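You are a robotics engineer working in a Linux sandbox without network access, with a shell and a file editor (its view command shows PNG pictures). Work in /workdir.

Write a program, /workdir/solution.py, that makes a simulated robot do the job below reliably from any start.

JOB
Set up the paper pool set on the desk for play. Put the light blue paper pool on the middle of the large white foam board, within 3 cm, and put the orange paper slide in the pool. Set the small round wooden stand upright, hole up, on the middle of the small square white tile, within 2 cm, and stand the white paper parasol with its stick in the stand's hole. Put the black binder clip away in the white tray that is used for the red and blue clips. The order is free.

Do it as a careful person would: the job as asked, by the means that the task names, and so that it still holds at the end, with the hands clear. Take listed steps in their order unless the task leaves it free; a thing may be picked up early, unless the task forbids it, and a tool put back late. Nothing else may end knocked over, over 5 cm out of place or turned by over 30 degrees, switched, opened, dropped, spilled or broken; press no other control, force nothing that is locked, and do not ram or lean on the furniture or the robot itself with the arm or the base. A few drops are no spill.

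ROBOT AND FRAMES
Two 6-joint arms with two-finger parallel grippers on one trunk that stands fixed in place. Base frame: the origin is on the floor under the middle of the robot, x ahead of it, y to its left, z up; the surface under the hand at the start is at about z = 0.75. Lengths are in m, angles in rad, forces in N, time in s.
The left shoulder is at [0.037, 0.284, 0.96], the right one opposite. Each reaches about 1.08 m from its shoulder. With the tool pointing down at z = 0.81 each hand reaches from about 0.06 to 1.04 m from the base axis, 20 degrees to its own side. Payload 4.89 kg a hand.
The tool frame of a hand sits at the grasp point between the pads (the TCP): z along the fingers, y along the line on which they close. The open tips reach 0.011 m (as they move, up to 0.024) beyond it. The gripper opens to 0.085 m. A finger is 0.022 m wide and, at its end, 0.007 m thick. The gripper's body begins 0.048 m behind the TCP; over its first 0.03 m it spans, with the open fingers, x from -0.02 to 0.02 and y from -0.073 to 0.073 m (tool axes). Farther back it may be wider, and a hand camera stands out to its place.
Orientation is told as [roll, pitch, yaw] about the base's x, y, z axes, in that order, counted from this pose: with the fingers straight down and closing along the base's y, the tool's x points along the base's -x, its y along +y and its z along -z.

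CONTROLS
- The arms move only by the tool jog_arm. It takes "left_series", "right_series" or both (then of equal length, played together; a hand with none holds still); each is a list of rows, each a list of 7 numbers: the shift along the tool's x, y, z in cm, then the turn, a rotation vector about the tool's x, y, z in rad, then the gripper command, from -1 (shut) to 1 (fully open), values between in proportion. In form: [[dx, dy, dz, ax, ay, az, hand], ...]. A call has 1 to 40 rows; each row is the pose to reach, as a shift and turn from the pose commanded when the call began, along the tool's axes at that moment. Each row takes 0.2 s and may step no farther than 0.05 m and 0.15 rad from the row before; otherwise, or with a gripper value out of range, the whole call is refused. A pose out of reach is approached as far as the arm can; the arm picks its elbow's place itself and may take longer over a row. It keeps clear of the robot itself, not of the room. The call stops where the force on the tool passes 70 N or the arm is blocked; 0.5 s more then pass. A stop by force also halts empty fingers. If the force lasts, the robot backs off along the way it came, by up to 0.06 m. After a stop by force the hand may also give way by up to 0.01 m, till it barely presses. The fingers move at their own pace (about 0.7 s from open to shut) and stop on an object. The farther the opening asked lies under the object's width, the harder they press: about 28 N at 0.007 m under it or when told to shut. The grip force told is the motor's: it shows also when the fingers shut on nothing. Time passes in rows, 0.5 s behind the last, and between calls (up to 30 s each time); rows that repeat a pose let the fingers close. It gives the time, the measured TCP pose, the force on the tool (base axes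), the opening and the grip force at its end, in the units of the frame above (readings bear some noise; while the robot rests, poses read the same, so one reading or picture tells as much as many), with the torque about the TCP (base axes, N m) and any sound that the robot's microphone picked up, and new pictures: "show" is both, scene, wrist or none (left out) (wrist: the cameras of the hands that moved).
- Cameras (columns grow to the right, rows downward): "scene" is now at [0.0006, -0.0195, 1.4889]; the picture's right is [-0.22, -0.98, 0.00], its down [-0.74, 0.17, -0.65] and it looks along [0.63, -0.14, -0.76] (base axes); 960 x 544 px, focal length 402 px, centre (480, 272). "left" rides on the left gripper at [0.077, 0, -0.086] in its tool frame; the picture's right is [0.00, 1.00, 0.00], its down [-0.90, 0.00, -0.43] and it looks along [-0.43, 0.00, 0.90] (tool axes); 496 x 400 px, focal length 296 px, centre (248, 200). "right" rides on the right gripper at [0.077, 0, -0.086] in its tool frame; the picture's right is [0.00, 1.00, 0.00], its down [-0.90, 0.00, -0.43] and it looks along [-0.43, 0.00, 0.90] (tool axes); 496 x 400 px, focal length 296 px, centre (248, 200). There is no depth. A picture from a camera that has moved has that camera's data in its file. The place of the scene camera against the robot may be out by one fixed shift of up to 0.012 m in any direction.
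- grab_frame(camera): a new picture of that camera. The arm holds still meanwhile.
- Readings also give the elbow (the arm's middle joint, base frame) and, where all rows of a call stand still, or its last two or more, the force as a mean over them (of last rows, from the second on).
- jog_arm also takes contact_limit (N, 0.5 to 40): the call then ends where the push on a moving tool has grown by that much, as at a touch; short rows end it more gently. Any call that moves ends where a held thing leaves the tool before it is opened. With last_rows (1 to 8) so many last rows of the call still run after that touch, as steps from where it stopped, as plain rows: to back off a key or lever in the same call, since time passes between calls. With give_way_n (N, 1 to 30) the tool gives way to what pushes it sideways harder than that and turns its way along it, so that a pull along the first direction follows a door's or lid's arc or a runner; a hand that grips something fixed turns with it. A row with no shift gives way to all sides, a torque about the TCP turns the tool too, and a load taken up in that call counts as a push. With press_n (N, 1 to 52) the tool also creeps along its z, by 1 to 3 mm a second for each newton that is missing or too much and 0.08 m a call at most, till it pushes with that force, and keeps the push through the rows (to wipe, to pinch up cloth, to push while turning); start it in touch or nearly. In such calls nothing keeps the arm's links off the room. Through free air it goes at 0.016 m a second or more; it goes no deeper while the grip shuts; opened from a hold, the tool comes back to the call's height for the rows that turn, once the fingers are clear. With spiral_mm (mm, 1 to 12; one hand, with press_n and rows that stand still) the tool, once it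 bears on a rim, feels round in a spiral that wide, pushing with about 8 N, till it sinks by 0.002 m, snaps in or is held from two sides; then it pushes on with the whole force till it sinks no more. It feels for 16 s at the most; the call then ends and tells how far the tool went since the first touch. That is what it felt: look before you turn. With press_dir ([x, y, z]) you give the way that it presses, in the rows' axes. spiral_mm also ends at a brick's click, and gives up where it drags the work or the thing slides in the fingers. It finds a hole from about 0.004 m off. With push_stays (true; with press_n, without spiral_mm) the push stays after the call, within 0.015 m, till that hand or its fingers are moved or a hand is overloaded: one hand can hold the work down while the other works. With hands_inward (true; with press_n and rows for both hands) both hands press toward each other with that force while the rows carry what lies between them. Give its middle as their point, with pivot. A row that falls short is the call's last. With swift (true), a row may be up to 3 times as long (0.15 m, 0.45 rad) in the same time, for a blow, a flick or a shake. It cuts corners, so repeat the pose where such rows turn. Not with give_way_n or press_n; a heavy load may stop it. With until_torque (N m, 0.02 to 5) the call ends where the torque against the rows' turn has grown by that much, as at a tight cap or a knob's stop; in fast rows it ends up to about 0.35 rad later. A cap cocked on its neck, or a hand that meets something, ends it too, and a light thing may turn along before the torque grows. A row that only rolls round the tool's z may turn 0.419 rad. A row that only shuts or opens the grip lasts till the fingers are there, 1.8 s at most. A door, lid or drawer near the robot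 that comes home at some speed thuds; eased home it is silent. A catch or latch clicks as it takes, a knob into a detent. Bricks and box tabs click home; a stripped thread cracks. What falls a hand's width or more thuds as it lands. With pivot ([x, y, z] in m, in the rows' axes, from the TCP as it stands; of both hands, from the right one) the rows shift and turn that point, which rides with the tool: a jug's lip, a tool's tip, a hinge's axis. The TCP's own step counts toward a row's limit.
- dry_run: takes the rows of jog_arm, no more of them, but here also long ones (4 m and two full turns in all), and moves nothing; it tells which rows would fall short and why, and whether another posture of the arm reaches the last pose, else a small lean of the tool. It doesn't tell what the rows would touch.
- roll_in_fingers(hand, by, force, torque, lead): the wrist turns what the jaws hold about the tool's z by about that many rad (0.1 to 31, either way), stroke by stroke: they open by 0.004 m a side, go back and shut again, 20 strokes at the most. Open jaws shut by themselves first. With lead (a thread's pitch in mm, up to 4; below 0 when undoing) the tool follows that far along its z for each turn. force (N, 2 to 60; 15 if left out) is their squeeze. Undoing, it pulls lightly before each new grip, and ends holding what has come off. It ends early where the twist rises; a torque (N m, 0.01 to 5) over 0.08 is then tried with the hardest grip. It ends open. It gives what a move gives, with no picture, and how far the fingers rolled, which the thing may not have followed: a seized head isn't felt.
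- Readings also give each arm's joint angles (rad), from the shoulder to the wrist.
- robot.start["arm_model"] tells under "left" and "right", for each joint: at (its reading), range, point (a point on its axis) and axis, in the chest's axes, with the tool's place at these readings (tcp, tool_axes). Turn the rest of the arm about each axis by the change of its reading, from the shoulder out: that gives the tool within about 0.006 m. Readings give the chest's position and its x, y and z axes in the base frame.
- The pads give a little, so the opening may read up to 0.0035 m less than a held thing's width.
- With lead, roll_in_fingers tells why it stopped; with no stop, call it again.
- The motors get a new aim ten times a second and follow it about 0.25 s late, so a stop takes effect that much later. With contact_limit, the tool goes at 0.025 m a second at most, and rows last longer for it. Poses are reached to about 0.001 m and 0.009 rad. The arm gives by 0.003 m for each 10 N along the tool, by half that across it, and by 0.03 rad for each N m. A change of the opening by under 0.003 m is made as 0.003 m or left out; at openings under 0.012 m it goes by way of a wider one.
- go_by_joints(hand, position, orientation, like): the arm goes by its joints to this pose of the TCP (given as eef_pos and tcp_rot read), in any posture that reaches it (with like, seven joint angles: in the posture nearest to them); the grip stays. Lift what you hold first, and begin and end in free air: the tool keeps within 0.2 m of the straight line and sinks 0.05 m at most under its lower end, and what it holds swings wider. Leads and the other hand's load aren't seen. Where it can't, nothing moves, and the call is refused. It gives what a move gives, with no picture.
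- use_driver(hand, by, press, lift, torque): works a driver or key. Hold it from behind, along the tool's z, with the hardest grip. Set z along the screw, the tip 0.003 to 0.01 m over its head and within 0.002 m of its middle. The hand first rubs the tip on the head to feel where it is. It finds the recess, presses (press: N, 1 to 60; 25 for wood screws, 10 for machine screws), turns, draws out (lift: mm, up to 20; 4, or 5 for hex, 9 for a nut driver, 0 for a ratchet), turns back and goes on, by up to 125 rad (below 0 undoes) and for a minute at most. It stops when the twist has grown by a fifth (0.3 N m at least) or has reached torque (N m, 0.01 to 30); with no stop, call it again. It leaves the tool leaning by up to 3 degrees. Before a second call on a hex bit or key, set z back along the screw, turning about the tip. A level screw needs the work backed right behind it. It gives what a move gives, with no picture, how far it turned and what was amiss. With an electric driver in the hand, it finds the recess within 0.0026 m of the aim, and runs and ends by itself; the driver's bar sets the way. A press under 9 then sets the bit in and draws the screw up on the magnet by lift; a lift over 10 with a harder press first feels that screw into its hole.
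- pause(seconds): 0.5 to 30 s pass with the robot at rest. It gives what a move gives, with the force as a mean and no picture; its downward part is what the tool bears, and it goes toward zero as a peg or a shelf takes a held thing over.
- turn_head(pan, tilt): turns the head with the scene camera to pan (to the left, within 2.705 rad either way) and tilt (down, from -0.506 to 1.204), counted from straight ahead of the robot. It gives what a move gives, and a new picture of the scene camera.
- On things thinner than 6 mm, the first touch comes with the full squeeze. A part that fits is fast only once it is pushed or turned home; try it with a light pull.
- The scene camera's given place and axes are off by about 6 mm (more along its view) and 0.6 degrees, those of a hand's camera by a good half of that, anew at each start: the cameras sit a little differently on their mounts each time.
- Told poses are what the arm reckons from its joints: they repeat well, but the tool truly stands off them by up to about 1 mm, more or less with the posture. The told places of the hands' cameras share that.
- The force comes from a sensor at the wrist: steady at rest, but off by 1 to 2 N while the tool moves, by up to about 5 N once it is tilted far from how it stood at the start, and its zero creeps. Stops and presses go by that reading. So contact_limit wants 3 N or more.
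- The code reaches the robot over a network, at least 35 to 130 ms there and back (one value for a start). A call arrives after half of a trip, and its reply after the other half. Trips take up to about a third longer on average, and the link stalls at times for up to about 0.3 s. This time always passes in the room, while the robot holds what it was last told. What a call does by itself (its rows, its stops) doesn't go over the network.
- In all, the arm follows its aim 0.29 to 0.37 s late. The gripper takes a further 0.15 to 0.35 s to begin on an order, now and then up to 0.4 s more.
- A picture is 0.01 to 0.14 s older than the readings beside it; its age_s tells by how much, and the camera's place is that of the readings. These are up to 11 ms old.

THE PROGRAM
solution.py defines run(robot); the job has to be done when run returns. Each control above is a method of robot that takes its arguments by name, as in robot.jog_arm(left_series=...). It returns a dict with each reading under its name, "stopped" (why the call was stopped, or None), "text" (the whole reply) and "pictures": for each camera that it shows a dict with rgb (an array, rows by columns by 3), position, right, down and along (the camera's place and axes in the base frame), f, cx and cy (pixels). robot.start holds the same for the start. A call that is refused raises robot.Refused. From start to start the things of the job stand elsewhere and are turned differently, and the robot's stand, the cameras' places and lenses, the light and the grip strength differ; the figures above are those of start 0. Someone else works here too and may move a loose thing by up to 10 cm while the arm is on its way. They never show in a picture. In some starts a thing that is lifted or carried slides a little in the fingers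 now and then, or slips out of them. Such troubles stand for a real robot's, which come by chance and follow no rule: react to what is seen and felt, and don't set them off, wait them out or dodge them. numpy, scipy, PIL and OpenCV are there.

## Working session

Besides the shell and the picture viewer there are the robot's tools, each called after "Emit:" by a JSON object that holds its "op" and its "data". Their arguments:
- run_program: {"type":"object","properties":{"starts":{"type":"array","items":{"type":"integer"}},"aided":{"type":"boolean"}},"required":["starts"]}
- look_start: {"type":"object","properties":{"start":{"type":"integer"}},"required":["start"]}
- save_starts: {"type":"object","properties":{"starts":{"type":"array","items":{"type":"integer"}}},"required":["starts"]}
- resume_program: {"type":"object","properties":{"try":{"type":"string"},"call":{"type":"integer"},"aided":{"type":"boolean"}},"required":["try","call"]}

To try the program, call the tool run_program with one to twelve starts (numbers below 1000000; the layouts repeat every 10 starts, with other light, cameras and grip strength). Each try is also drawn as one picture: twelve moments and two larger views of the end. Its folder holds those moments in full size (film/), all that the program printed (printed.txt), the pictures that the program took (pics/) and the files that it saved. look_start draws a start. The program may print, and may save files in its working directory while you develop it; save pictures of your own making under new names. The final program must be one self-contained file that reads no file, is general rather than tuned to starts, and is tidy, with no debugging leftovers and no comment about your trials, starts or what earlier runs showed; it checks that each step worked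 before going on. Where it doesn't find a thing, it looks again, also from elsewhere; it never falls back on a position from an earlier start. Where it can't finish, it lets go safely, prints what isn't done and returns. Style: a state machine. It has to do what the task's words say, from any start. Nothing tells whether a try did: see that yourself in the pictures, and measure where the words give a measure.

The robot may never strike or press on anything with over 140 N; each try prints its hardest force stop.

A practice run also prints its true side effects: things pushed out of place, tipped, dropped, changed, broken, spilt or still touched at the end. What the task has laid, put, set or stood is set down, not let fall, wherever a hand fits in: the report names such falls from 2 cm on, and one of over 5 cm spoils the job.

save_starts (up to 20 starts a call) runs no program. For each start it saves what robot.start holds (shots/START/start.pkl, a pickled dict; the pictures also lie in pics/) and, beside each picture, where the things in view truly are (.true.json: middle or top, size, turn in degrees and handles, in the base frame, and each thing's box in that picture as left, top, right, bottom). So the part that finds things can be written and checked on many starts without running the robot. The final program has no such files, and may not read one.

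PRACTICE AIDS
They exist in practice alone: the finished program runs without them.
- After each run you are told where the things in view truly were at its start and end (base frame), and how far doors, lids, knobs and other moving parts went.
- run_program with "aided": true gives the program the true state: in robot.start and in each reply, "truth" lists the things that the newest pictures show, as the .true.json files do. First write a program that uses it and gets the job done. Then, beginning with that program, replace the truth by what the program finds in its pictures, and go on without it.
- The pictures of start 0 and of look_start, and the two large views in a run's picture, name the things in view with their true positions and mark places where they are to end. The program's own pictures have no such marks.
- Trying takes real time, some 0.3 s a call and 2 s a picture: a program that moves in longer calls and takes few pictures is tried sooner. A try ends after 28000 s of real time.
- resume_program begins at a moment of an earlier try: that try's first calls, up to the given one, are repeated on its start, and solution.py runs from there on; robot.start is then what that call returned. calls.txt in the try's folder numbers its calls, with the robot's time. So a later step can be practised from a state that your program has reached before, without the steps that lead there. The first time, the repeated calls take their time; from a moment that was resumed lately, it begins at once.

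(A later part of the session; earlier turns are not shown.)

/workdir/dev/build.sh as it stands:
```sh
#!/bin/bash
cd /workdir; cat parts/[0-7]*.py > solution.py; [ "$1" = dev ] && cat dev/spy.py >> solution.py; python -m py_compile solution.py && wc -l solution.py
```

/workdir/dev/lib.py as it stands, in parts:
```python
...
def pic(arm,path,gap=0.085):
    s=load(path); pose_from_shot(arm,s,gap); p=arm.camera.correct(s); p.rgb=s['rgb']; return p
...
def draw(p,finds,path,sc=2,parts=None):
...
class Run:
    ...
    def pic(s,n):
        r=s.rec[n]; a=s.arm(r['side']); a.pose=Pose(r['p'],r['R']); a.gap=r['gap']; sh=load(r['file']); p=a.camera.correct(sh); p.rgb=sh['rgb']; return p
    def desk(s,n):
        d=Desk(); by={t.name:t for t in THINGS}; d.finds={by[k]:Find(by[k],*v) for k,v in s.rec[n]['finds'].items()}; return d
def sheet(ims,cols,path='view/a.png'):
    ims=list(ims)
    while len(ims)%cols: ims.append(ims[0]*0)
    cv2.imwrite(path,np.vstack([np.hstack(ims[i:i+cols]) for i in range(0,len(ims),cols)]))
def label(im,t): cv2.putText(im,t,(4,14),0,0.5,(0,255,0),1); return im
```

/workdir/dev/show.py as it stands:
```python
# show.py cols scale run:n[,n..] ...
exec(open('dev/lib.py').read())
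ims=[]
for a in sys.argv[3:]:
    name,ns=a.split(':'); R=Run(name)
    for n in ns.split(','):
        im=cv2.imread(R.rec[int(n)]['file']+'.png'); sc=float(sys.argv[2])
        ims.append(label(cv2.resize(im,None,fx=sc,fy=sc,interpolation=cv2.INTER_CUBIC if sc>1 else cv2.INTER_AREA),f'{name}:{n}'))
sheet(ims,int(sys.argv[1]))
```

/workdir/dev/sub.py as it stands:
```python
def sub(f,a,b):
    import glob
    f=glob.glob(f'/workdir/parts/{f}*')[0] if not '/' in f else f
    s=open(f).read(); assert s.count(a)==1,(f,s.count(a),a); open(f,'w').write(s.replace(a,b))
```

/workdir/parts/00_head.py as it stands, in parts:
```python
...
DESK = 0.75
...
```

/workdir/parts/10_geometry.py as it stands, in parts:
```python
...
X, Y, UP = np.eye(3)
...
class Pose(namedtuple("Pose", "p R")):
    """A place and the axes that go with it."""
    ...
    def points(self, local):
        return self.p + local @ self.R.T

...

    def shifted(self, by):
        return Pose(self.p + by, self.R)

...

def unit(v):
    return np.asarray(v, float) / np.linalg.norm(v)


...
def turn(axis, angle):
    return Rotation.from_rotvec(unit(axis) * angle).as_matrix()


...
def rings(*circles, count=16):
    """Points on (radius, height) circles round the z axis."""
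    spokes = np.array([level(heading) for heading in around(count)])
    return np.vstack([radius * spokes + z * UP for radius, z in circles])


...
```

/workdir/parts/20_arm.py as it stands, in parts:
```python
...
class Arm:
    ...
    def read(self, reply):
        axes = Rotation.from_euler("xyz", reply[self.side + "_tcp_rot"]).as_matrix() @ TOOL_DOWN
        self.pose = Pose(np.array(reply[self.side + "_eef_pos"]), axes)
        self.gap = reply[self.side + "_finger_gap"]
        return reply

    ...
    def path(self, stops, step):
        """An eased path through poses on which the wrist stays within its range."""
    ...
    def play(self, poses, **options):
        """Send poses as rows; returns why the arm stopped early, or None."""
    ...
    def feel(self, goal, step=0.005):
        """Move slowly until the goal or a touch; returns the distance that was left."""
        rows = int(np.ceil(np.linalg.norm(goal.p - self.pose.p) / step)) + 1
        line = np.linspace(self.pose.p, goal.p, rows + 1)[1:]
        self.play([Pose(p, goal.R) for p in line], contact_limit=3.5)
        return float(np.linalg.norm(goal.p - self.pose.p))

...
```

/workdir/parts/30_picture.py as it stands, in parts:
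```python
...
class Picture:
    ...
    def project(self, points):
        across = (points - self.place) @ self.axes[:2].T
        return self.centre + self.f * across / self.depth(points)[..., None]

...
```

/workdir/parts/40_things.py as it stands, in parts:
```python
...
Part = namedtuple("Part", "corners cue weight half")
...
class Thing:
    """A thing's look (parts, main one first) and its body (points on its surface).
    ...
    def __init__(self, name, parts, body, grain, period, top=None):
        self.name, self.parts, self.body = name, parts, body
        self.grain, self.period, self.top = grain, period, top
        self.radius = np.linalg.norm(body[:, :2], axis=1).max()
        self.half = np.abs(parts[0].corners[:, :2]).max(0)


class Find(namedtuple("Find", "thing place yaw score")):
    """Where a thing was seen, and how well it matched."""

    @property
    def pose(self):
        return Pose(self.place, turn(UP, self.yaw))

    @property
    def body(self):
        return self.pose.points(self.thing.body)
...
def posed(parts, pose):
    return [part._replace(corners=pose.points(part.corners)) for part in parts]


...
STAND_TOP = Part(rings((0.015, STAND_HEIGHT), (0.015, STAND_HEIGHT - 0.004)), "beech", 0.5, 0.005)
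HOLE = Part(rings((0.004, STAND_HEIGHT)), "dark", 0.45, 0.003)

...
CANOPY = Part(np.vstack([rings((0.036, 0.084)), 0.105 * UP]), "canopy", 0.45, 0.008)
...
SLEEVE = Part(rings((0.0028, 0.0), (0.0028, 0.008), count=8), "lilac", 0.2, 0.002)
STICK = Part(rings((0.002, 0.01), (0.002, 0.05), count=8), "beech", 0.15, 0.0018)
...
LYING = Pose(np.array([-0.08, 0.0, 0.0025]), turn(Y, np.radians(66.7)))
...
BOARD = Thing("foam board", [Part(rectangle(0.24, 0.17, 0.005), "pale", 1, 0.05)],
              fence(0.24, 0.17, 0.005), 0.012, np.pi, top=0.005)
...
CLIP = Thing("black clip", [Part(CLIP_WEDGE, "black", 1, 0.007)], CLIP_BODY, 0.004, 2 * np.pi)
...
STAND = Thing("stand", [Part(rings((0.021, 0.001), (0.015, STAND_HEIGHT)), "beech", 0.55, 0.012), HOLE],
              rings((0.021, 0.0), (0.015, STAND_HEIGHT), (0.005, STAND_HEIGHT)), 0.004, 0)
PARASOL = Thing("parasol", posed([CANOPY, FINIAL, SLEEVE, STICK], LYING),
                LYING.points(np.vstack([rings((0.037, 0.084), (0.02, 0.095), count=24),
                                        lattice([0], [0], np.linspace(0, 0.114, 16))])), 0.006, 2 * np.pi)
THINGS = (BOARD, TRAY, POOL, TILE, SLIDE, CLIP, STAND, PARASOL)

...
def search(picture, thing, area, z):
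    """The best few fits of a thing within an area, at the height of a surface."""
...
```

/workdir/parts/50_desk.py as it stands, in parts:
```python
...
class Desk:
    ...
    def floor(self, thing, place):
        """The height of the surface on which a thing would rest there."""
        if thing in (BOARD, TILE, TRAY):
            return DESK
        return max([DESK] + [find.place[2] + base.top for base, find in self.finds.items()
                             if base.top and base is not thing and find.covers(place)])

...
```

```bash
cd /workdir; dev/build.sh dev; for s in 2001 2002 2004 2007 2008; do echo == $s; awk '/DROP (black|stand|parasol)/{f=1} f' runs/009_start$s/log.txt | grep -vE "feel left|lift|base there|RELEASE|RECOVER|test drop" | sed -E 's/jog#[0-9]+ (left|right) 1 .*gap ([0-9.]+).*/g\2/; s/ +/ /g; s/^ ?[0-9.]+ //; s/_(left|right)//; s/ 0.750\)/)/' | grep -v "^jog" | cut -c1-60 | paste -sd'|' | cut -c1-2600; done
```

```text
1350 solution.py
== 2001
DROP black clip at 0.36 [ 0.644 -0.049 0.809]|g0.0483|g0.0483|INSPECT black clip|pic 095|spot tray 0.92 (0.419 -0.365) 92 err 2 -0|spot black clip none|PICK black clip|pic 097|spot black clip 0.89 (0.623 -0.026) 21 err 0 -0 yawerr -12|plan right cost 7.32 goal [ 0.415 -0.372 0.754] |pic 099|still black clip 0.74 (0.625 -0.025) 27 err 2 1 yawerr -6|pic 101|still black clip 0.56 (0.625 -0.025) 28 err 2 1 yawerr -5|pic 103|still black clip 0.52 (0.623 -0.023) 25 err 0 3 yawerr -8|g0.0323|g0.0323|CARRY black clip|pic 108|SET_DOWN black clip|g0.0445|g0.0445|INSPECT black clip|pic 114|spot tray 0.93 (0.419 -0.365) 92 err 2 -0|spot black clip 0.80 (0.413 -0.374 0.754) 62 err 0 0 yawerr |INSPECT stand|pic 116|spot tile 0.65 (0.664 -0.177) 39 err -2 -3|spot stand none|PICK stand|pic 118|spot stand 0.96 (0.731 -0.307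) 0 err 1 -1|plan right cost 0.71 goal [ 0.664 -0.177 0.756] |pic 120|still stand 0.93 (0.730 -0.307) 0 err 0 -1|pic 122|still stand 0.86 (0.730 -0.306) 0 err -0 -0|pic 124|still stand 0.78 (0.729 -0.307) 0 err -1 -1|g0.0213|g0.0213|CARRY stand|g0.0521|g0.0521|DROP stand at 0.62 [ 0.696 -0.242 0.807]|g0.0521|g0.0521|INSPECT stand|pic 135|spot tile 0.63 (0.664 -0.177) 41 err -2 -3|spot stand none|PICK stand|pic 137|spot stand 0.93 (0.699 -0.244) 0 err 1 -0|plan right cost 0.75 goal [ 0.664 -0.177 0.756] |pic 139|TROUBLE pick the stand is no longer where it was seen|INSPECT stand|pic 141|spot tile 0.67 (0.663 -0.177) 40 err -3 -3|spot stand none|PICK stand|pic 143|spot stand 0.86 (0.633 -0.306) 0 err 1 -1|pic 145|spot stand 0.94 (0.632 -0.304) 0 err -0 1|plan right cost 0.66 goal [ 0.663 -0.177 0.756] |pic 147|still stand 0.93 (0.632 -0.306) 0 err 0 -1|pic 149|still stand 0.83 (0.632 -0.306) 0 err -0 -1|pic 151|still stand 0.69 (0.631 -0.306) 0 err -1 -1|g0.0217|g0.0217|CARRY stand|pic 156|SET_DOWN stand|g0.0483|g0.0483|INSPECT stand|pic 162|spot tile 0.52 (0.666 -0.174) 40 err 0 -0|spot stand 0.50 (0.664 -0.177 0.756) 0 err 2 1|INSPECT parasol|pic 163|spot stand 0.49 (0.664 -0.177 0.756) 0 err 2 1|sight canopy [-22.6 6.8] 0.23|PICK parasol|pic 165|spot parasol 0.70 (0.886 -0.216) 27 err -1 -3|plan right cost 1.91 goal [ 0.67 -0.144 0.854] |pic 168|still parasol 0.86 (0.884 -0.216) 27 err -3 -2|pic 170|still parasol 0.89 (0.884 -0.216) 27 err -3 -3|pic 172|still parasol 0.79 (0.883 -0.216) 27 err -4 -3|g0.003|g0.003|CARRY parasol|g0.0338|g0.0338|DROP parasol at 0.87 [ 0.686 -0.2 0.841]|g0.0338|g0.0338|INSPECT stand|pic 183|spot tile 0.56 (0.667 -0.175) 39 err 1 -1|spot stand 0.50 (0.664 -0.178 0.756) 0 err 2 0|INSPECT parasol|pic 184|spot stand 0.49 (0.6
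== 2002
DROP black clip at 0.72 [ 0.607 -0.188 0.81 ]|g0.0484|g0.0484|INSPECT black clip|pic 094|spot tray 0.75 (0.540 -0.327) 177 err 1 1|spot black clip none|PICK black clip|pic 096|spot black clip 0.84 (0.616 -0.207) 526 err -4 2 yawerr 1|plan right cost 2.01 goal [ 0.522 -0.326 0.754] |pic 098|still black clip 0.82 (0.615 -0.207) 525 err -5 2 yawerr 0|pic 100|still black clip 0.91 (0.615 -0.207) 526 err -5 2 yawerr 1|pic 102|still black clip 0.80 (0.614 -0.207) 522 err -6 2 yawerr -3|g0.032|g0.032|CARRY black clip|pic 107|SET_DOWN black clip|g0.0444|g0.0444|INSPECT black clip|pic 113|spot tray 0.73 (0.540 -0.327) -3 err 1 1|spot black clip 0.86 (0.523 -0.326 0.754) 552 err -4 -0 yawe|INSPECT stand|pic 116|spot tile 0.99 (0.438 -0.102) 54 err -0 1|spot stand none|PICK stand|pic 118|spot stand 0.93 (0.734 -0.018) 0 err 1 -1|plan left cost 0.95 goal [ 0.438 -0.102 0.756] |pic 120|still stand 0.89 (0.733 -0.017) 0 err 0 -0|pic 122|still stand 0.84 (0.734 -0.017) 0 err 1 -0|pic 124|still stand 0.79 (0.733 -0.017) 0 err -0 -0|g0.0216|g0.0216|CARRY stand|g0.052|g0.052|DROP stand at 0.74 [ 0.508 -0.082 0.81 ]|g0.052|g0.052|INSPECT stand|pic 135|spot tile 0.99 (0.438 -0.102) 54 err -0 1|spot stand none|PICK stand|pic 137|spot stand 0.85 (0.509 -0.084) 0 err 1 -2|plan left cost 0.77 goal [ 0.438 -0.102 0.756] |pic 139|still stand 0.89 (0.508 -0.082) 0 err 0 -0|pic 141|still stand 0.67 (0.508 -0.082) 0 err 0 -0|pic 143|still stand 0.59 (0.509 -0.082) 0 err 1 -0|g0.0216|g0.0216|CARRY stand|pic 148|SET_DOWN stand|g0.0484|g0.0484|INSPECT stand|pic 154|spot tile 0.74 (0.438 -0.102) 54 err 0 1|spot stand 0.86 (0.439 -0.104 0.756) 0 err 2 -2|INSPECT parasol|pic 155|spot stand 0.86 (0.438 -0.103 0.756) 0 err 1 -1|sight canopy [12. 8.8] 0.20|PICK parasol|pic 158|spot parasol 0.65 (0.886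 -0.114) 26 err -1 -1|plan right cost 2.02 goal [ 0.432 -0.07 0.854] |pic 161|still parasol 0.72 (0.887 -0.114) 27 err 0 -0|pic 163|still parasol 0.74 (0.887 -0.114) 26 err -0 -0|pic 165|still parasol 0.69 (0.887 -0.114) 26 err -0 -0|g0.0032|g0.0032|CARRY parasol|g0.034|g0.034|DROP parasol at 0.71 [ 0.555 -0.123 0.834]|g0.034|g0.034|INSPECT stand|pic 177|spot tile 0.74 (0.438 -0.102) 54 err -0 1|spot stand 0.87 (0.438 -0.103 0.756) 0 err 1 -1|INSPECT parasol|pic 178|spot stand 0.88 (0.438 -0.103 0.756) 0 err 1 -1|sight canopy [11.9 9.1] 0.19|PICK parasol|pic 180|spot parasol 0.55 (0.566 -0.048) 106 err 6 -3|plan left cost 1.20 goal [ 0.46 -0.077 0.854] |pic 182|still parasol 0.48 (0.565 -0.047) 96 err 1 -1|g0.0296|g0.0296|INSPECT stand|pic 187|spot tile 0.74 (0.438 -0.103) 54 err -0 0|spot stand
== 2004
DROP black clip at 0.94 [ 0.559 -0.256 0.812]|g0.0482|g0.0482|INSPECT black clip|pic 092|spot tray 0.91 (0.538 -0.280) 158 err -0 3|spot black clip none|PICK black clip|pic 094|spot black clip none|pic 096|spot black clip none|pic 098|pic 101|spot black clip 0.55 (0.547 -0.255 0.754) 397 err 1 10 yawer|pic 103|spot black clip 0.46 (0.547 -0.255 0.754) 185 err 1 10 yawer|plan right cost 5.93 goal [ 0.521 -0.273 0.754] |pic 105|still black clip 0.44 (0.550 -0.255 0.754) 186 err 4 10 yawe|pic 107|still black clip 0.56 (0.551 -0.255 0.754) 188 err 5 10 yawe|pic 109|still black clip 0.61 (0.554 -0.260 0.754) 172 err 8 5 yawer|g0.0029|g0.0029|TROUBLE pick the jaws did not take the black clip|g0.0439|g0.0439|INSPECT black clip|pic 116|spot tray 0.72 (0.560 -0.299) 7 err 1 -1|spot black clip none|PICK black clip|pic 118|spot black clip none|pic 120|spot black clip none|pic 122|pic 124|spot black clip 0.42 (0.513 -0.272 0.754) 157 err -6 4 yawer|pic 126|spot black clip none|pic 128|spot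 black clip none|pic 130|spot black clip 0.40 (0.519 -0.268 0.754) 320 err -0 8 yawer|pic 132|spot black clip none|pic 134|spot black clip none|pic 136|spot black clip 0.41 (0.521 -0.276 0.754) 43 err 2 0 yawerr |pic 138|spot black clip none|pic 140|spot black clip none|pic 142|pic 144|pic 146|pic 148|pic 150|pic 153|pic 155|pic 157|TROUBLE pick the black clip was not found|INSPECT black clip|pic 159|spot tray 0.98 (0.559 -0.295) 7 err -0 3|spot black clip none|INSPECT stand|pic 161|spot tile 0.99 (0.493 -0.087) 4 err -2 2|spot stand none|PICK stand|pic 163|spot stand 0.92 (0.733 -0.057) 0 err -1 0|plan left cost 1.02 goal [ 0.493 -0.087 0.756] |pic 165|still stand 0.86 (0.733 -0.057) 0 err -1 0|pic 167|still stand 0.80 (0.733 -0.057) 0 err -1 -0|pic 169|still stand 0.80 (0.734 -0.057) 0 err -0 -0|g0.0216|g0.0216|CARRY stand|g0.0515|g0.0515|DROP stand at 0.88 [ 0.521 -0.084 0.81 ]|g0.0515|g0.0515|INSPECT stand|pic 180|spot tile 0.63 (0.493 -0.087) 3 err -2 2|spot stand 0.77 (0.521 -0.082 0.756) 0 err -0 2|PICK stand|pic 182|spot stand 0.91 (0.521 -0.083 0.756) 0 err 0 1|plan left cost 0.70 goal [ 0.493 -0.087 0.756] |pic 184|still stand 0.85 (0.521 -0.084 0.756) 0 err 0 0|pic 186|still stand 0.82 (0.522 -0.084 0.756) 0 err 1 0|pic 188|still stand 0.93 (0.522 -0.084 0.756) 0 err 1 -0|g0.0216|g0.0216|CARRY stand|pic 193|SET_DOWN stand|g0.049|g0.049|INSPECT stand|pic 199|spot tile 0.79 (0.494 -0.087) 4 err -1 2|spot stand 0.88 (0.492 -0.085 0.756) 0 err -1 2|INSPECT parasol|pic 200|spot stand 0.88 (0.492 -0.085 0.756) 0 err -1 2|sight canopy [ 0.8 21.4] 0.20|PICK parasol|pic 203|spot 
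== 2007
DROP black clip at 0.51 [ 0.662 -0.33 0.81 ]|g0.0484|g0.0484|INSPECT black clip|pic 093|spot tray 0.74 (0.560 -0.388) 51 err 2 -0|spot black clip none|PICK black clip|pic 095|spot black clip 0.32 (0.614 -0.311) 228 err -6 4 yawerr -4|pic 097|spot black clip none|pic 099|pic 101|pic 103|pic 105|pic 107|pic 109|pic 111|pic 113|pic 116|pic 118|pic 120|pic 122|TROUBLE pick the black clip was not found|INSPECT black clip|pic 125|spot tray 0.78 (0.560 -0.388) 51 err 2 -0|spot black clip none|PICK black clip|pic 127|pic 129|pic 132|pic 134|pic 136|spot black clip 0.49 (0.615 -0.322) 29 err -5 -7 yawerr 157|pic 139|spot black clip none|pic 141|spot black clip none|pic 143|pic 145|pic 147|pic 149|pic 151|pic 154|pic 156|TROUBLE pick the black clip was not found|INSPECT black clip|pic 159|spot tray 0.78 (0.560 -0.388) 51 err 2 -0|spot black clip none|INSPECT stand|pic 161|spot tile 0.46 (0.751 -0.125) 78 err 0 -4|spot stand none|PICK stand|pic 163|spot stand 0.96 (0.756 -0.335) 0 err 2 -2|plan right cost 0.80 goal [ 0.751 -0.125 0.756] |pic 165|still stand 0.92 (0.756 -0.335) 0 err 2 -2|pic 167|still stand 0.85 (0.756 -0.335) 0 err 2 -2|pic 169|still stand 0.87 (0.755 -0.335) 0 err 1 -2|g0.022|g0.022|CARRY stand|g0.052|g0.052|DROP stand at 0.40 [ 0.753 -0.263 0.807]|g0.052|g0.052|INSPECT stand|pic 180|spot tile 0.39 (0.751 -0.124) 77 err -0 -3|spot stand none|PICK stand|pic 182|spot stand 0.96 (0.745 -0.265) 0 err 2 -1|plan right cost 0.78 goal [ 0.751 -0.124 0.756] |pic 184|still stand 0.94 (0.745 -0.265) 0 err 2 -1|pic 186|still stand 0.86 (0.745 -0.266) 0 err 2 -2|pic 188|still stand 0.73 (0.745 -0.265) 0 err 2 -1|g0.022|g0.022|CARRY stand|pic 193|SET_DOWN stand|g0.048|g0.048|INSPECT stand|pic 199|spot tile 0.38 (0.751 -0.124) 78 err 0 -3|spot stand 0.53 (0.752 -0.124 0.756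) 0 err 3 -1|INSPECT parasol|pic 200|spot stand 0.54 (0.752 -0.124 0.756) 0 err 3 -1|sight canopy [-5.6 -3.6] 0.29|PICK parasol|pic 202|spot parasol 0.68 (0.938 -0.217) 27 err 1 -3|plan right cost 2.10 goal [ 0.752 -0.091 0.854] |pic 205|still parasol 0.78 (0.938 -0.216) 26 err 1 -3|pic 207|still parasol 0.79 (0.938 -0.216) 27 err 1 -2|pic 209|still parasol 0.71 (0.938 -0.216) 27 err 1 -3|g0.0032|g0.0032|CARRY parasol|g0.034|g0.034|DROP parasol at 0.30 [ 0.858 -0.211 0.816]|g0.034|g0.034|INSPECT stand|pic 221|spot tile none|pic 223|spot tile 0.75 (0.753 -0.124) 76 err 2 -3|spot stand 0.73 (0.752 -0.124 0.756) 0 err 3 -1|INSPECT parasol|pic 225|spot stand 0.54 (0.752 -0.124 0.756) 0 err 3 -1|sight canopy [10.8 -3.2] 0.30|PICK parasol|pic 227|spot parasol 0.55 (0.880 -0.171) 45 err 1 -4|plan ri
== 2008
DROP black clip at 0.52 [ 0.599 -0.167 0.812]|g0.0485|g0.0485|INSPECT black clip|pic 093|spot tray 0.95 (0.464 -0.140) 104 err 0 -0|spot black clip none|PICK black clip|pic 095|spot black clip 0.58 (0.620 -0.157) 470 err -0 0 yawerr 3|plan right cost 7.06 goal [ 0.464 -0.125 0.754] |pic 097|still black clip 0.85 (0.620 -0.154) 465 err 0 3 yawerr -2|pic 099|still black clip 0.88 (0.620 -0.154) 465 err 0 3 yawerr -2|TROUBLE pick the fingers met something on the way to the bla|g0.044|g0.044|INSPECT black clip|pic 105|spot tray 0.95 (0.464 -0.140) 104 err -0 -0|spot black clip none|PICK black clip|pic 107|spot black clip 0.55 (0.620 -0.157) 465 err -0 -0 yawerr -1|plan right cost 7.05 goal [ 0.464 -0.125 0.754] |pic 109|still black clip 0.86 (0.621 -0.155) 464 err 1 2 yawerr -2|pic 111|still black clip 0.87 (0.621 -0.155) 464 err 1 2 yawerr -2|TROUBLE pick the fingers met something on the way to the bla|g0.0435|g0.0435|INSPECT black clip|pic 117|spot tray 0.94 (0.464 -0.140) 104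 err -0 -0|spot black clip none|INSPECT stand|pic 120|spot tile 0.99 (0.593 -0.253) 8 err -1 1|spot stand none|PICK stand|pic 122|spot stand 0.69 (0.652 -0.161) 0 err 1 -0|plan right cost 1.58 goal [ 0.593 -0.253 0.756] |pic 125|still stand 0.65 (0.653 -0.161) 0 err 2 0|pic 127|still stand 0.60 (0.652 -0.161) 0 err 1 -0|pic 129|still stand 0.70 (0.653 -0.161) 0 err 2 -0|g0.0215|g0.0215|CARRY stand|g0.0525|g0.0525|DROP stand at 0.71 [ 0.617 -0.215 0.819]|g0.0525|g0.0525|INSPECT stand|pic 141|spot tile 0.99 (0.593 -0.253) 8 err -1 1|spot stand none|PICK stand|pic 143|spot stand none|pic 145|spot stand 0.42 (0.646 -0.184) 0 err 3 -2|pic 147|spot stand none|pic 149|pic 151|pic 154|pic 156|spot stand 0.44 (0.642 -0.179) 0 err -1 3|pic 158|spot stand none|pic 160|spot stand 0.42 (0.642 -0.182) 0 err -1 -0|pic 162|spot stand none|pic 164|pic 166|spot stand 0.50 (0.647 -0.180) 0 err 4 2|pic 168|spot stand none|pic 170|spot stand 0.39 (0.642 -0.183) 0 err -1 -1|pic 172|spot stand none|pic 174|pic 176|pic 178|pic 181|pic 183|pic 185|TROUBLE pick the stand was not found|INSPECT stand|pic 187|spot tile 0.99 (0.593 -0.253) 8 err -1 1|spot stand none|PICK stand|pic 189|pic 192|pic 195|pic 197|pic 199|pic 201|pic 203|pic 206|spot stand 0.44 (0.642 -0.179) 0 err -1 3|pic 208|spot stand none|pic 210|spot stand 0.40 (0.643 -0.183) 0 err -0 -1|pic 212|spot stand none|pic 214|spot stand 0.50 (0.647 -0.180) 0 err 4 2|pic 216|spot stand none|pic 218|spot stand 0.40 (0.642 -0.183) 0 err -1 -1|pic 220|spot stand none|pic 222|pic 225|pic 227|TROUBLE pick the stand was not found|INSPECT stand|pic 229|spot tile
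```

```bash
cd /workdir; for s in 2001 2002 2004; do awk '/DROP parasol/{f=1} f' runs/009_start$s/log.txt | grep -E "pic|sight|spot  parasol|still|TROUBLE|plan" | sed -E 's/ +/ /g; s/^ ?[0-9.]+ //; s/_(left|right)//; s/ 0.750\)/)/' | cut -c1-60 | paste -sd'|' | cut -c1-900; done; python3 dev/show.py 4 0.9 009_start2001:97,184 009_start2002:180,182 009_start2004:94,103,109,159 009_start2007:95 009_start2008:95,99,143
```

```text
TROUBLE carry test drop|pic 183|pic 184|sight canopy [-8.2 4.9] 0.40|pic 186|pic 188|pic 190|pic 192|pic 193|sight canopy [-22.1 7.5] 0.39
TROUBLE carry test drop|pic 177|pic 178|sight canopy [11.9 9.1] 0.19|pic 180|spot parasol 0.55 (0.566 -0.048) 106 err 6 -3|plan left cost 1.20 goal [ 0.46 -0.077 0.854] |pic 182|still parasol 0.48 (0.565 -0.047) 96 err 1 -1|pic 187|pic 188|sight canopy [12.1 8.8] 0.21|pic 190|spot parasol 0.38 (0.564 -0.053) 106 err 6 -5|pic 192|spot parasol 0.40 (0.555 -0.053) 135 err 9 2|pic 194|pic 196|spot parasol 0.72 (0.568 -0.052) 86 err -0 -5|pic 198|spot parasol 0.37 (0.564 -0.053) 106 err 6 -5|pic 200|spot parasol 0.41 (0.555 -0.053) 135 err 9 2|pic 202|pic 204|pic 206|spot parasol 0.38 (0.560 -0.315 0.754) 117 err 7 -265|pic 208|pic 211|spot parasol 0.50 (0.567 -0.344 0.754) 196 err 27 -262|pic 213|pic 215|pic 217|pic 220|pic 222|pic 225|pic 228|pic 231|spot parasol 0.39 (0.549 -0.345 0.754) 193 err 10 -264|pic 233|spot parasol 0.36 (0.562 -0.341 0.754) 177 err 24 -268|pic 235|spot parasol 0.3
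TROUBLE carry test drop|pic 222|pic 223|sight canopy [-1.9 18.3] 0.17|pic 225|spot parasol 0.80 (0.770 -0.128) 37 err -2 -1|plan left cost 1.99 goal [ 0.518 -0.063 0.854] |pic 227|still parasol 0.74 (0.774 -0.129) 36 err 1 -2|pic 229|still parasol 0.70 (0.773 -0.129) 36 err 1 -2|pic 231|still parasol 0.75 (0.773 -0.129) 36 err 1 -3|TROUBLE insert the other camera cannot get a view of the hol|pic 243|pic 244|sight canopy [-0.5 21.5] 0.25|pic 246|spot parasol 0.62 (0.772 -0.128) 36 err -1 -1|plan left cost 2.00 goal [ 0.518 -0.064 0.854] |pic 248|still parasol 0.66 (0.774 -0.129) 36 err 1 -2|pic 250|still parasol 0.66 (0.774 -0.129) 36 err 1 -2|pic 252|still parasol 0.74 (0.773 -0.129) 37 err 1 -3|TROUBLE insert the other camera cannot get a view of the hol|pic 264|pic 265|sight canopy [-2.2 22.3] 0.19|pic 267|pic 269|pic 271
```

View /workdir/view/a.png

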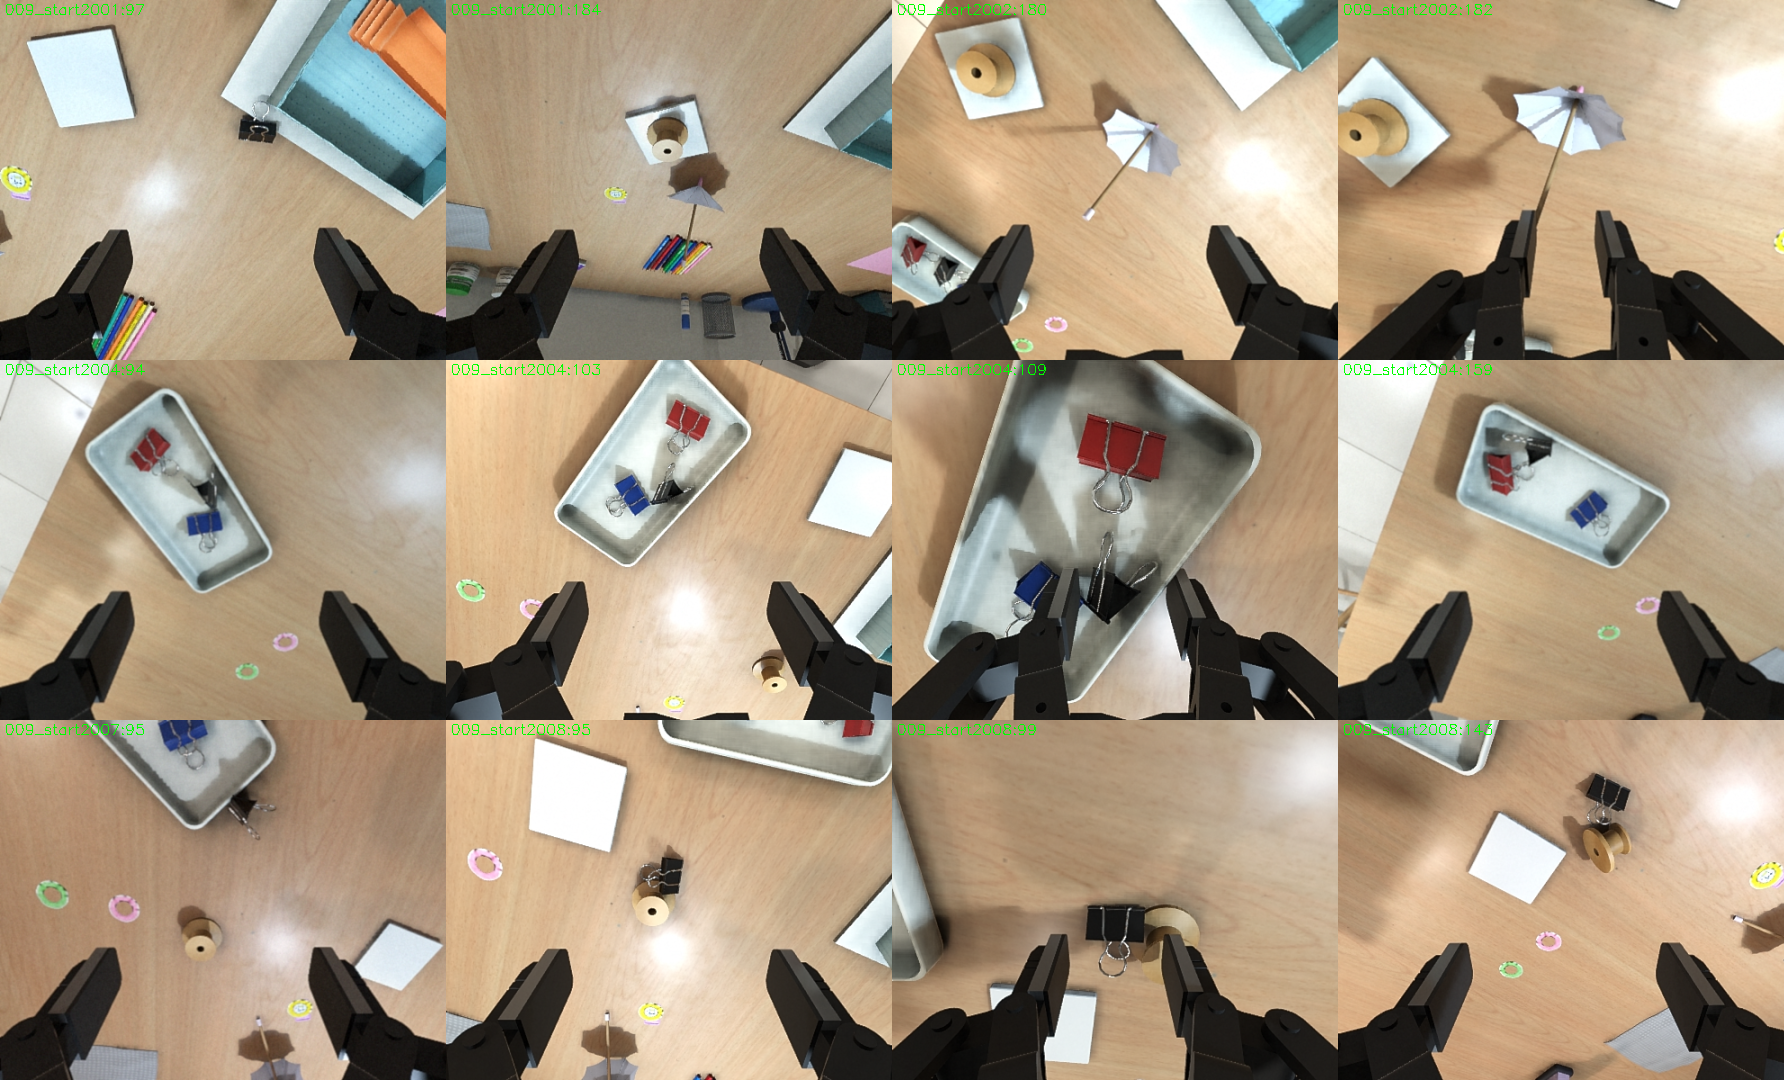

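```bash
cd /workdir; mkdir -p old/v1; cp parts/*.py old/v1/; python3 - <<'E'
exec(open('dev/sub.py').read())
# ---- geometry
sub('10','''    def shifted(self, by):''','''    def inverse(self):
        return Pose(-self.p @ self.R, self.R.T)

    def shifted(self, by):''')
sub('10','''def unit(v):''','''SAME = Pose(np.zeros(3), np.eye(3))


def unit(v):''')
# ---- arm
sub('20','''        rows = int(np.ceil(np.linalg.norm(goal.p - self.pose.p) / step)) + 1
        line = np.linspace(self.pose.p, goal.p, rows + 1)[1:]
        self.play([Pose(p, goal.R) for p in line], contact_limit=3.5)
''','''        self.play(self.path([self.pose, goal], step), contact_limit=3.5)
''')
# ---- things
sub('40','''        self.half = np.abs(parts[0].corners[:, :2]).max(0)
''','''        self.half = np.abs(parts[0].corners[:, :2]).max(0)
        self.kind, self.postures, self.righting = self, [self], SAME

    def may_fall(self, rest, parts, righting):
        """Add the posture in which the thing may come to rest after a fall.

        righting is the change of pose with which it is to be put down again.
        """
        fallen = Thing(self.name, posed(parts, rest), rest.points(self.body), self.grain, 2 * np.pi)
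        fallen.kind, fallen.righting = self, righting
        self.postures.append(fallen)
''')
sub('40','''THINGS = (BOARD''','''
ON_END = Pose(np.array([0.0, 0.0075, 0.016]), turn(X, np.pi / 2))
CLIP.may_fall(ON_END, CLIP.parts, SAME)

ON_SIDE = Pose(np.array([-0.012, 0.0, 0.019]), turn(Y, np.radians(114)))
ON_EDGE = Pose(0.008 * UP, turn(Y, np.radians(22)))     # let go so, the stand settles upright
STAND.may_fall(ON_SIDE, [STAND.parts[0], STAND_FOOT, STAND_TOP], ON_EDGE @ ON_SIDE.inverse())

ON_CANOPY = Pose(np.array([-0.06, 0.0, 0.0864]), turn(Y, np.radians(138)))
PARASOL.may_fall(ON_CANOPY @ LYING.inverse(), posed([CANOPY, SLEEVE, STICK], LYING), LYING @ ON_CANOPY.inverse())

THINGS = (BOARD''')
sub('40','''HOLE = Part(''','''STAND_FOOT = Part(rings((0.021, 0.0), (0.021, 0.004)), "beech", 0.5, 0.005)
HOLE = Part(''')
E
cat > dev/t4.py <<'E'
exec(open('dev/lib.py').read())
cases=[('009_start2002',PARASOL,(0.566,-0.05),[180,182,190,192,194,196]),('009_start2001',PARASOL,(0.74,-0.13),[183]),('009_start2004',PARASOL,(0.77,-0.13),[225,246]),('009_start2001',PARASOL,(0.886,-0.216),[165]),
('009_start2004',CLIP,(0.547,-0.26),[92,94,96,101,103]),('009_start2004',CLIP,(0.52,-0.276),[116,118,120,159]),('009_start2007',CLIP,(0.62,-0.315),[95,97,139]),('009_start2008',CLIP,(0.62,-0.157),[95]),('009_start2001',CLIP,(0.62,-0.026),[97]),('009_start2002',CLIP,(0.62,-0.2),[96]),
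('009_start2008',STAND,(0.643,-0.182),[143,145,147,158]),('009_start2008',STAND,(0.652,-0.161),[122]),('009_start2002',STAND,(0.51,-0.08),[137])]
ims=[]
for name,th,xy,ns in cases:
    R=Run(name)
    for n in ns:
        p=R.pic(n); d=R.desk(n); near=np.array([*xy,DESK]); z=d.floor(th,near); out=[]; fs=[]
        for po in th.postures:
            f=max(search(p,po,near[:2]+[[-0.06],[0.06]],z),key=lambda f:f.score,default=None); fs.append(f)
            out.append('none' if f is None else '%.2f (%.3f %.3f) %4.0f'%(f.score,*f.place[:2],np.degrees(f.yaw)%360))
        print(name[-4:],n,th.name,out)
        f=max(filter(None,fs),key=lambda f:f.score,default=None); im=draw(p,[f],None,2); c=(p.project(near+0.02*UP)*2).astype(int); h=150 if th is PARASOL else 75
        im=np.pad(im,((200,200),(200,200),(0,0)))[c[1]+200-h:c[1]+200+h,c[0]+200-h:c[0]+200+h]
        ims.append(label(cv2.resize(im,(220,220)) if im.size else np.zeros((220,220,3),np.uint8),f'{name[-4:]}:{n}'))
sheet(ims,8)
E
python3 dev/t4.py
```

```text
2002 180 parasol ['0.56 (0.566 -0.047)  106', '0.91 (0.570 -0.052)   84']
2002 182 parasol ['0.52 (0.568 -0.047)   92', '0.49 (0.569 -0.054)   85']
2002 190 parasol ['0.37 (0.564 -0.053)  106', '0.90 (0.566 -0.055)   92']
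2002 192 parasol ['0.40 (0.554 -0.055)  139', '0.73 (0.567 -0.054)   90']
2002 194 parasol ['0.24 (0.566 -0.046)   91', '0.89 (0.565 -0.055)   92']
2002 196 parasol ['0.72 (0.568 -0.051)   86', '0.92 (0.566 -0.055)   91']
2001 183 parasol ['0.20 (0.704 -0.129)   67', '0.84 (0.737 -0.107)  184']
2004 225 parasol ['0.81 (0.770 -0.128)   36', '0.26 (0.776 -0.135)  218']
2004 246 parasol ['0.61 (0.772 -0.128)   36', '0.35 (0.777 -0.140)  217']
2001 165 parasol ['0.69 (0.886 -0.216)   27', '0.26 (0.937 -0.222)  352']
2004 92 black clip ['0.22 (0.547 -0.249)  359', '0.35 (0.541 -0.251)  244']
2004 94 black clip ['0.32 (0.546 -0.252)  180', '0.56 (0.549 -0.261)  328']
2004 96 black clip ['0.34 (0.546 -0.254)  187', '0.46 (0.545 -0.259)   82']
2004 101 black clip ['0.64 (0.546 -0.258)  215', '0.41 (0.543 -0.263)  161']
2004 103 black clip ['0.51 (0.549 -0.254)    8', '0.54 (0.548 -0.264)  308']
2004 116 black clip ['0.29 (0.514 -0.275)  153', '0.73 (0.515 -0.268)  154']
2004 118 black clip ['0.30 (0.512 -0.265)   58', '0.73 (0.518 -0.273)  270']
2004 120 black clip ['0.29 (0.517 -0.275)  180', '0.73 (0.519 -0.271)   32']
2004 159 black clip ['0.30 (0.523 -0.282)  213', '0.75 (0.518 -0.270)   51']
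2007 95 black clip ['0.35 (0.625 -0.319)   53', '0.52 (0.615 -0.320)  161']
2007 97 black clip ['0.33 (0.628 -0.307)  151', '0.52 (0.623 -0.317)  302']
2007 139 black clip ['0.30 (0.616 -0.308)   47', '0.64 (0.614 -0.314)  150']
2008 95 black clip ['0.58 (0.620 -0.157)  110', '0.42 (0.610 -0.160)  135']
2001 97 black clip ['0.89 (0.624 -0.026)   21', '0.36 (0.625 -0.032)  100']
2002 96 black clip ['0.88 (0.618 -0.208)  346', '0.45 (0.614 -0.204)  245']
2008 143 stand ['0.19 (0.645 -0.190)    0', '0.70 (0.643 -0.183)   62']
2008 145 stand ['0.41 (0.646 -0.184)    0', '0.76 (0.644 -0.183)   62']
2008 147 stand ['0.25 (0.640 -0.194)    0', '0.54 (0.643 -0.182)   61']
2008 158 stand ['0.30 (0.642 -0.185)    0', '0.74 (0.642 -0.182)   63']
2008 122 stand ['0.69 (0.652 -0.161)    0', '0.38 (0.650 -0.162)  336']
2002 137 stand ['0.85 (0.509 -0.083)    0', '0.55 (0.509 -0.084)  330']
```

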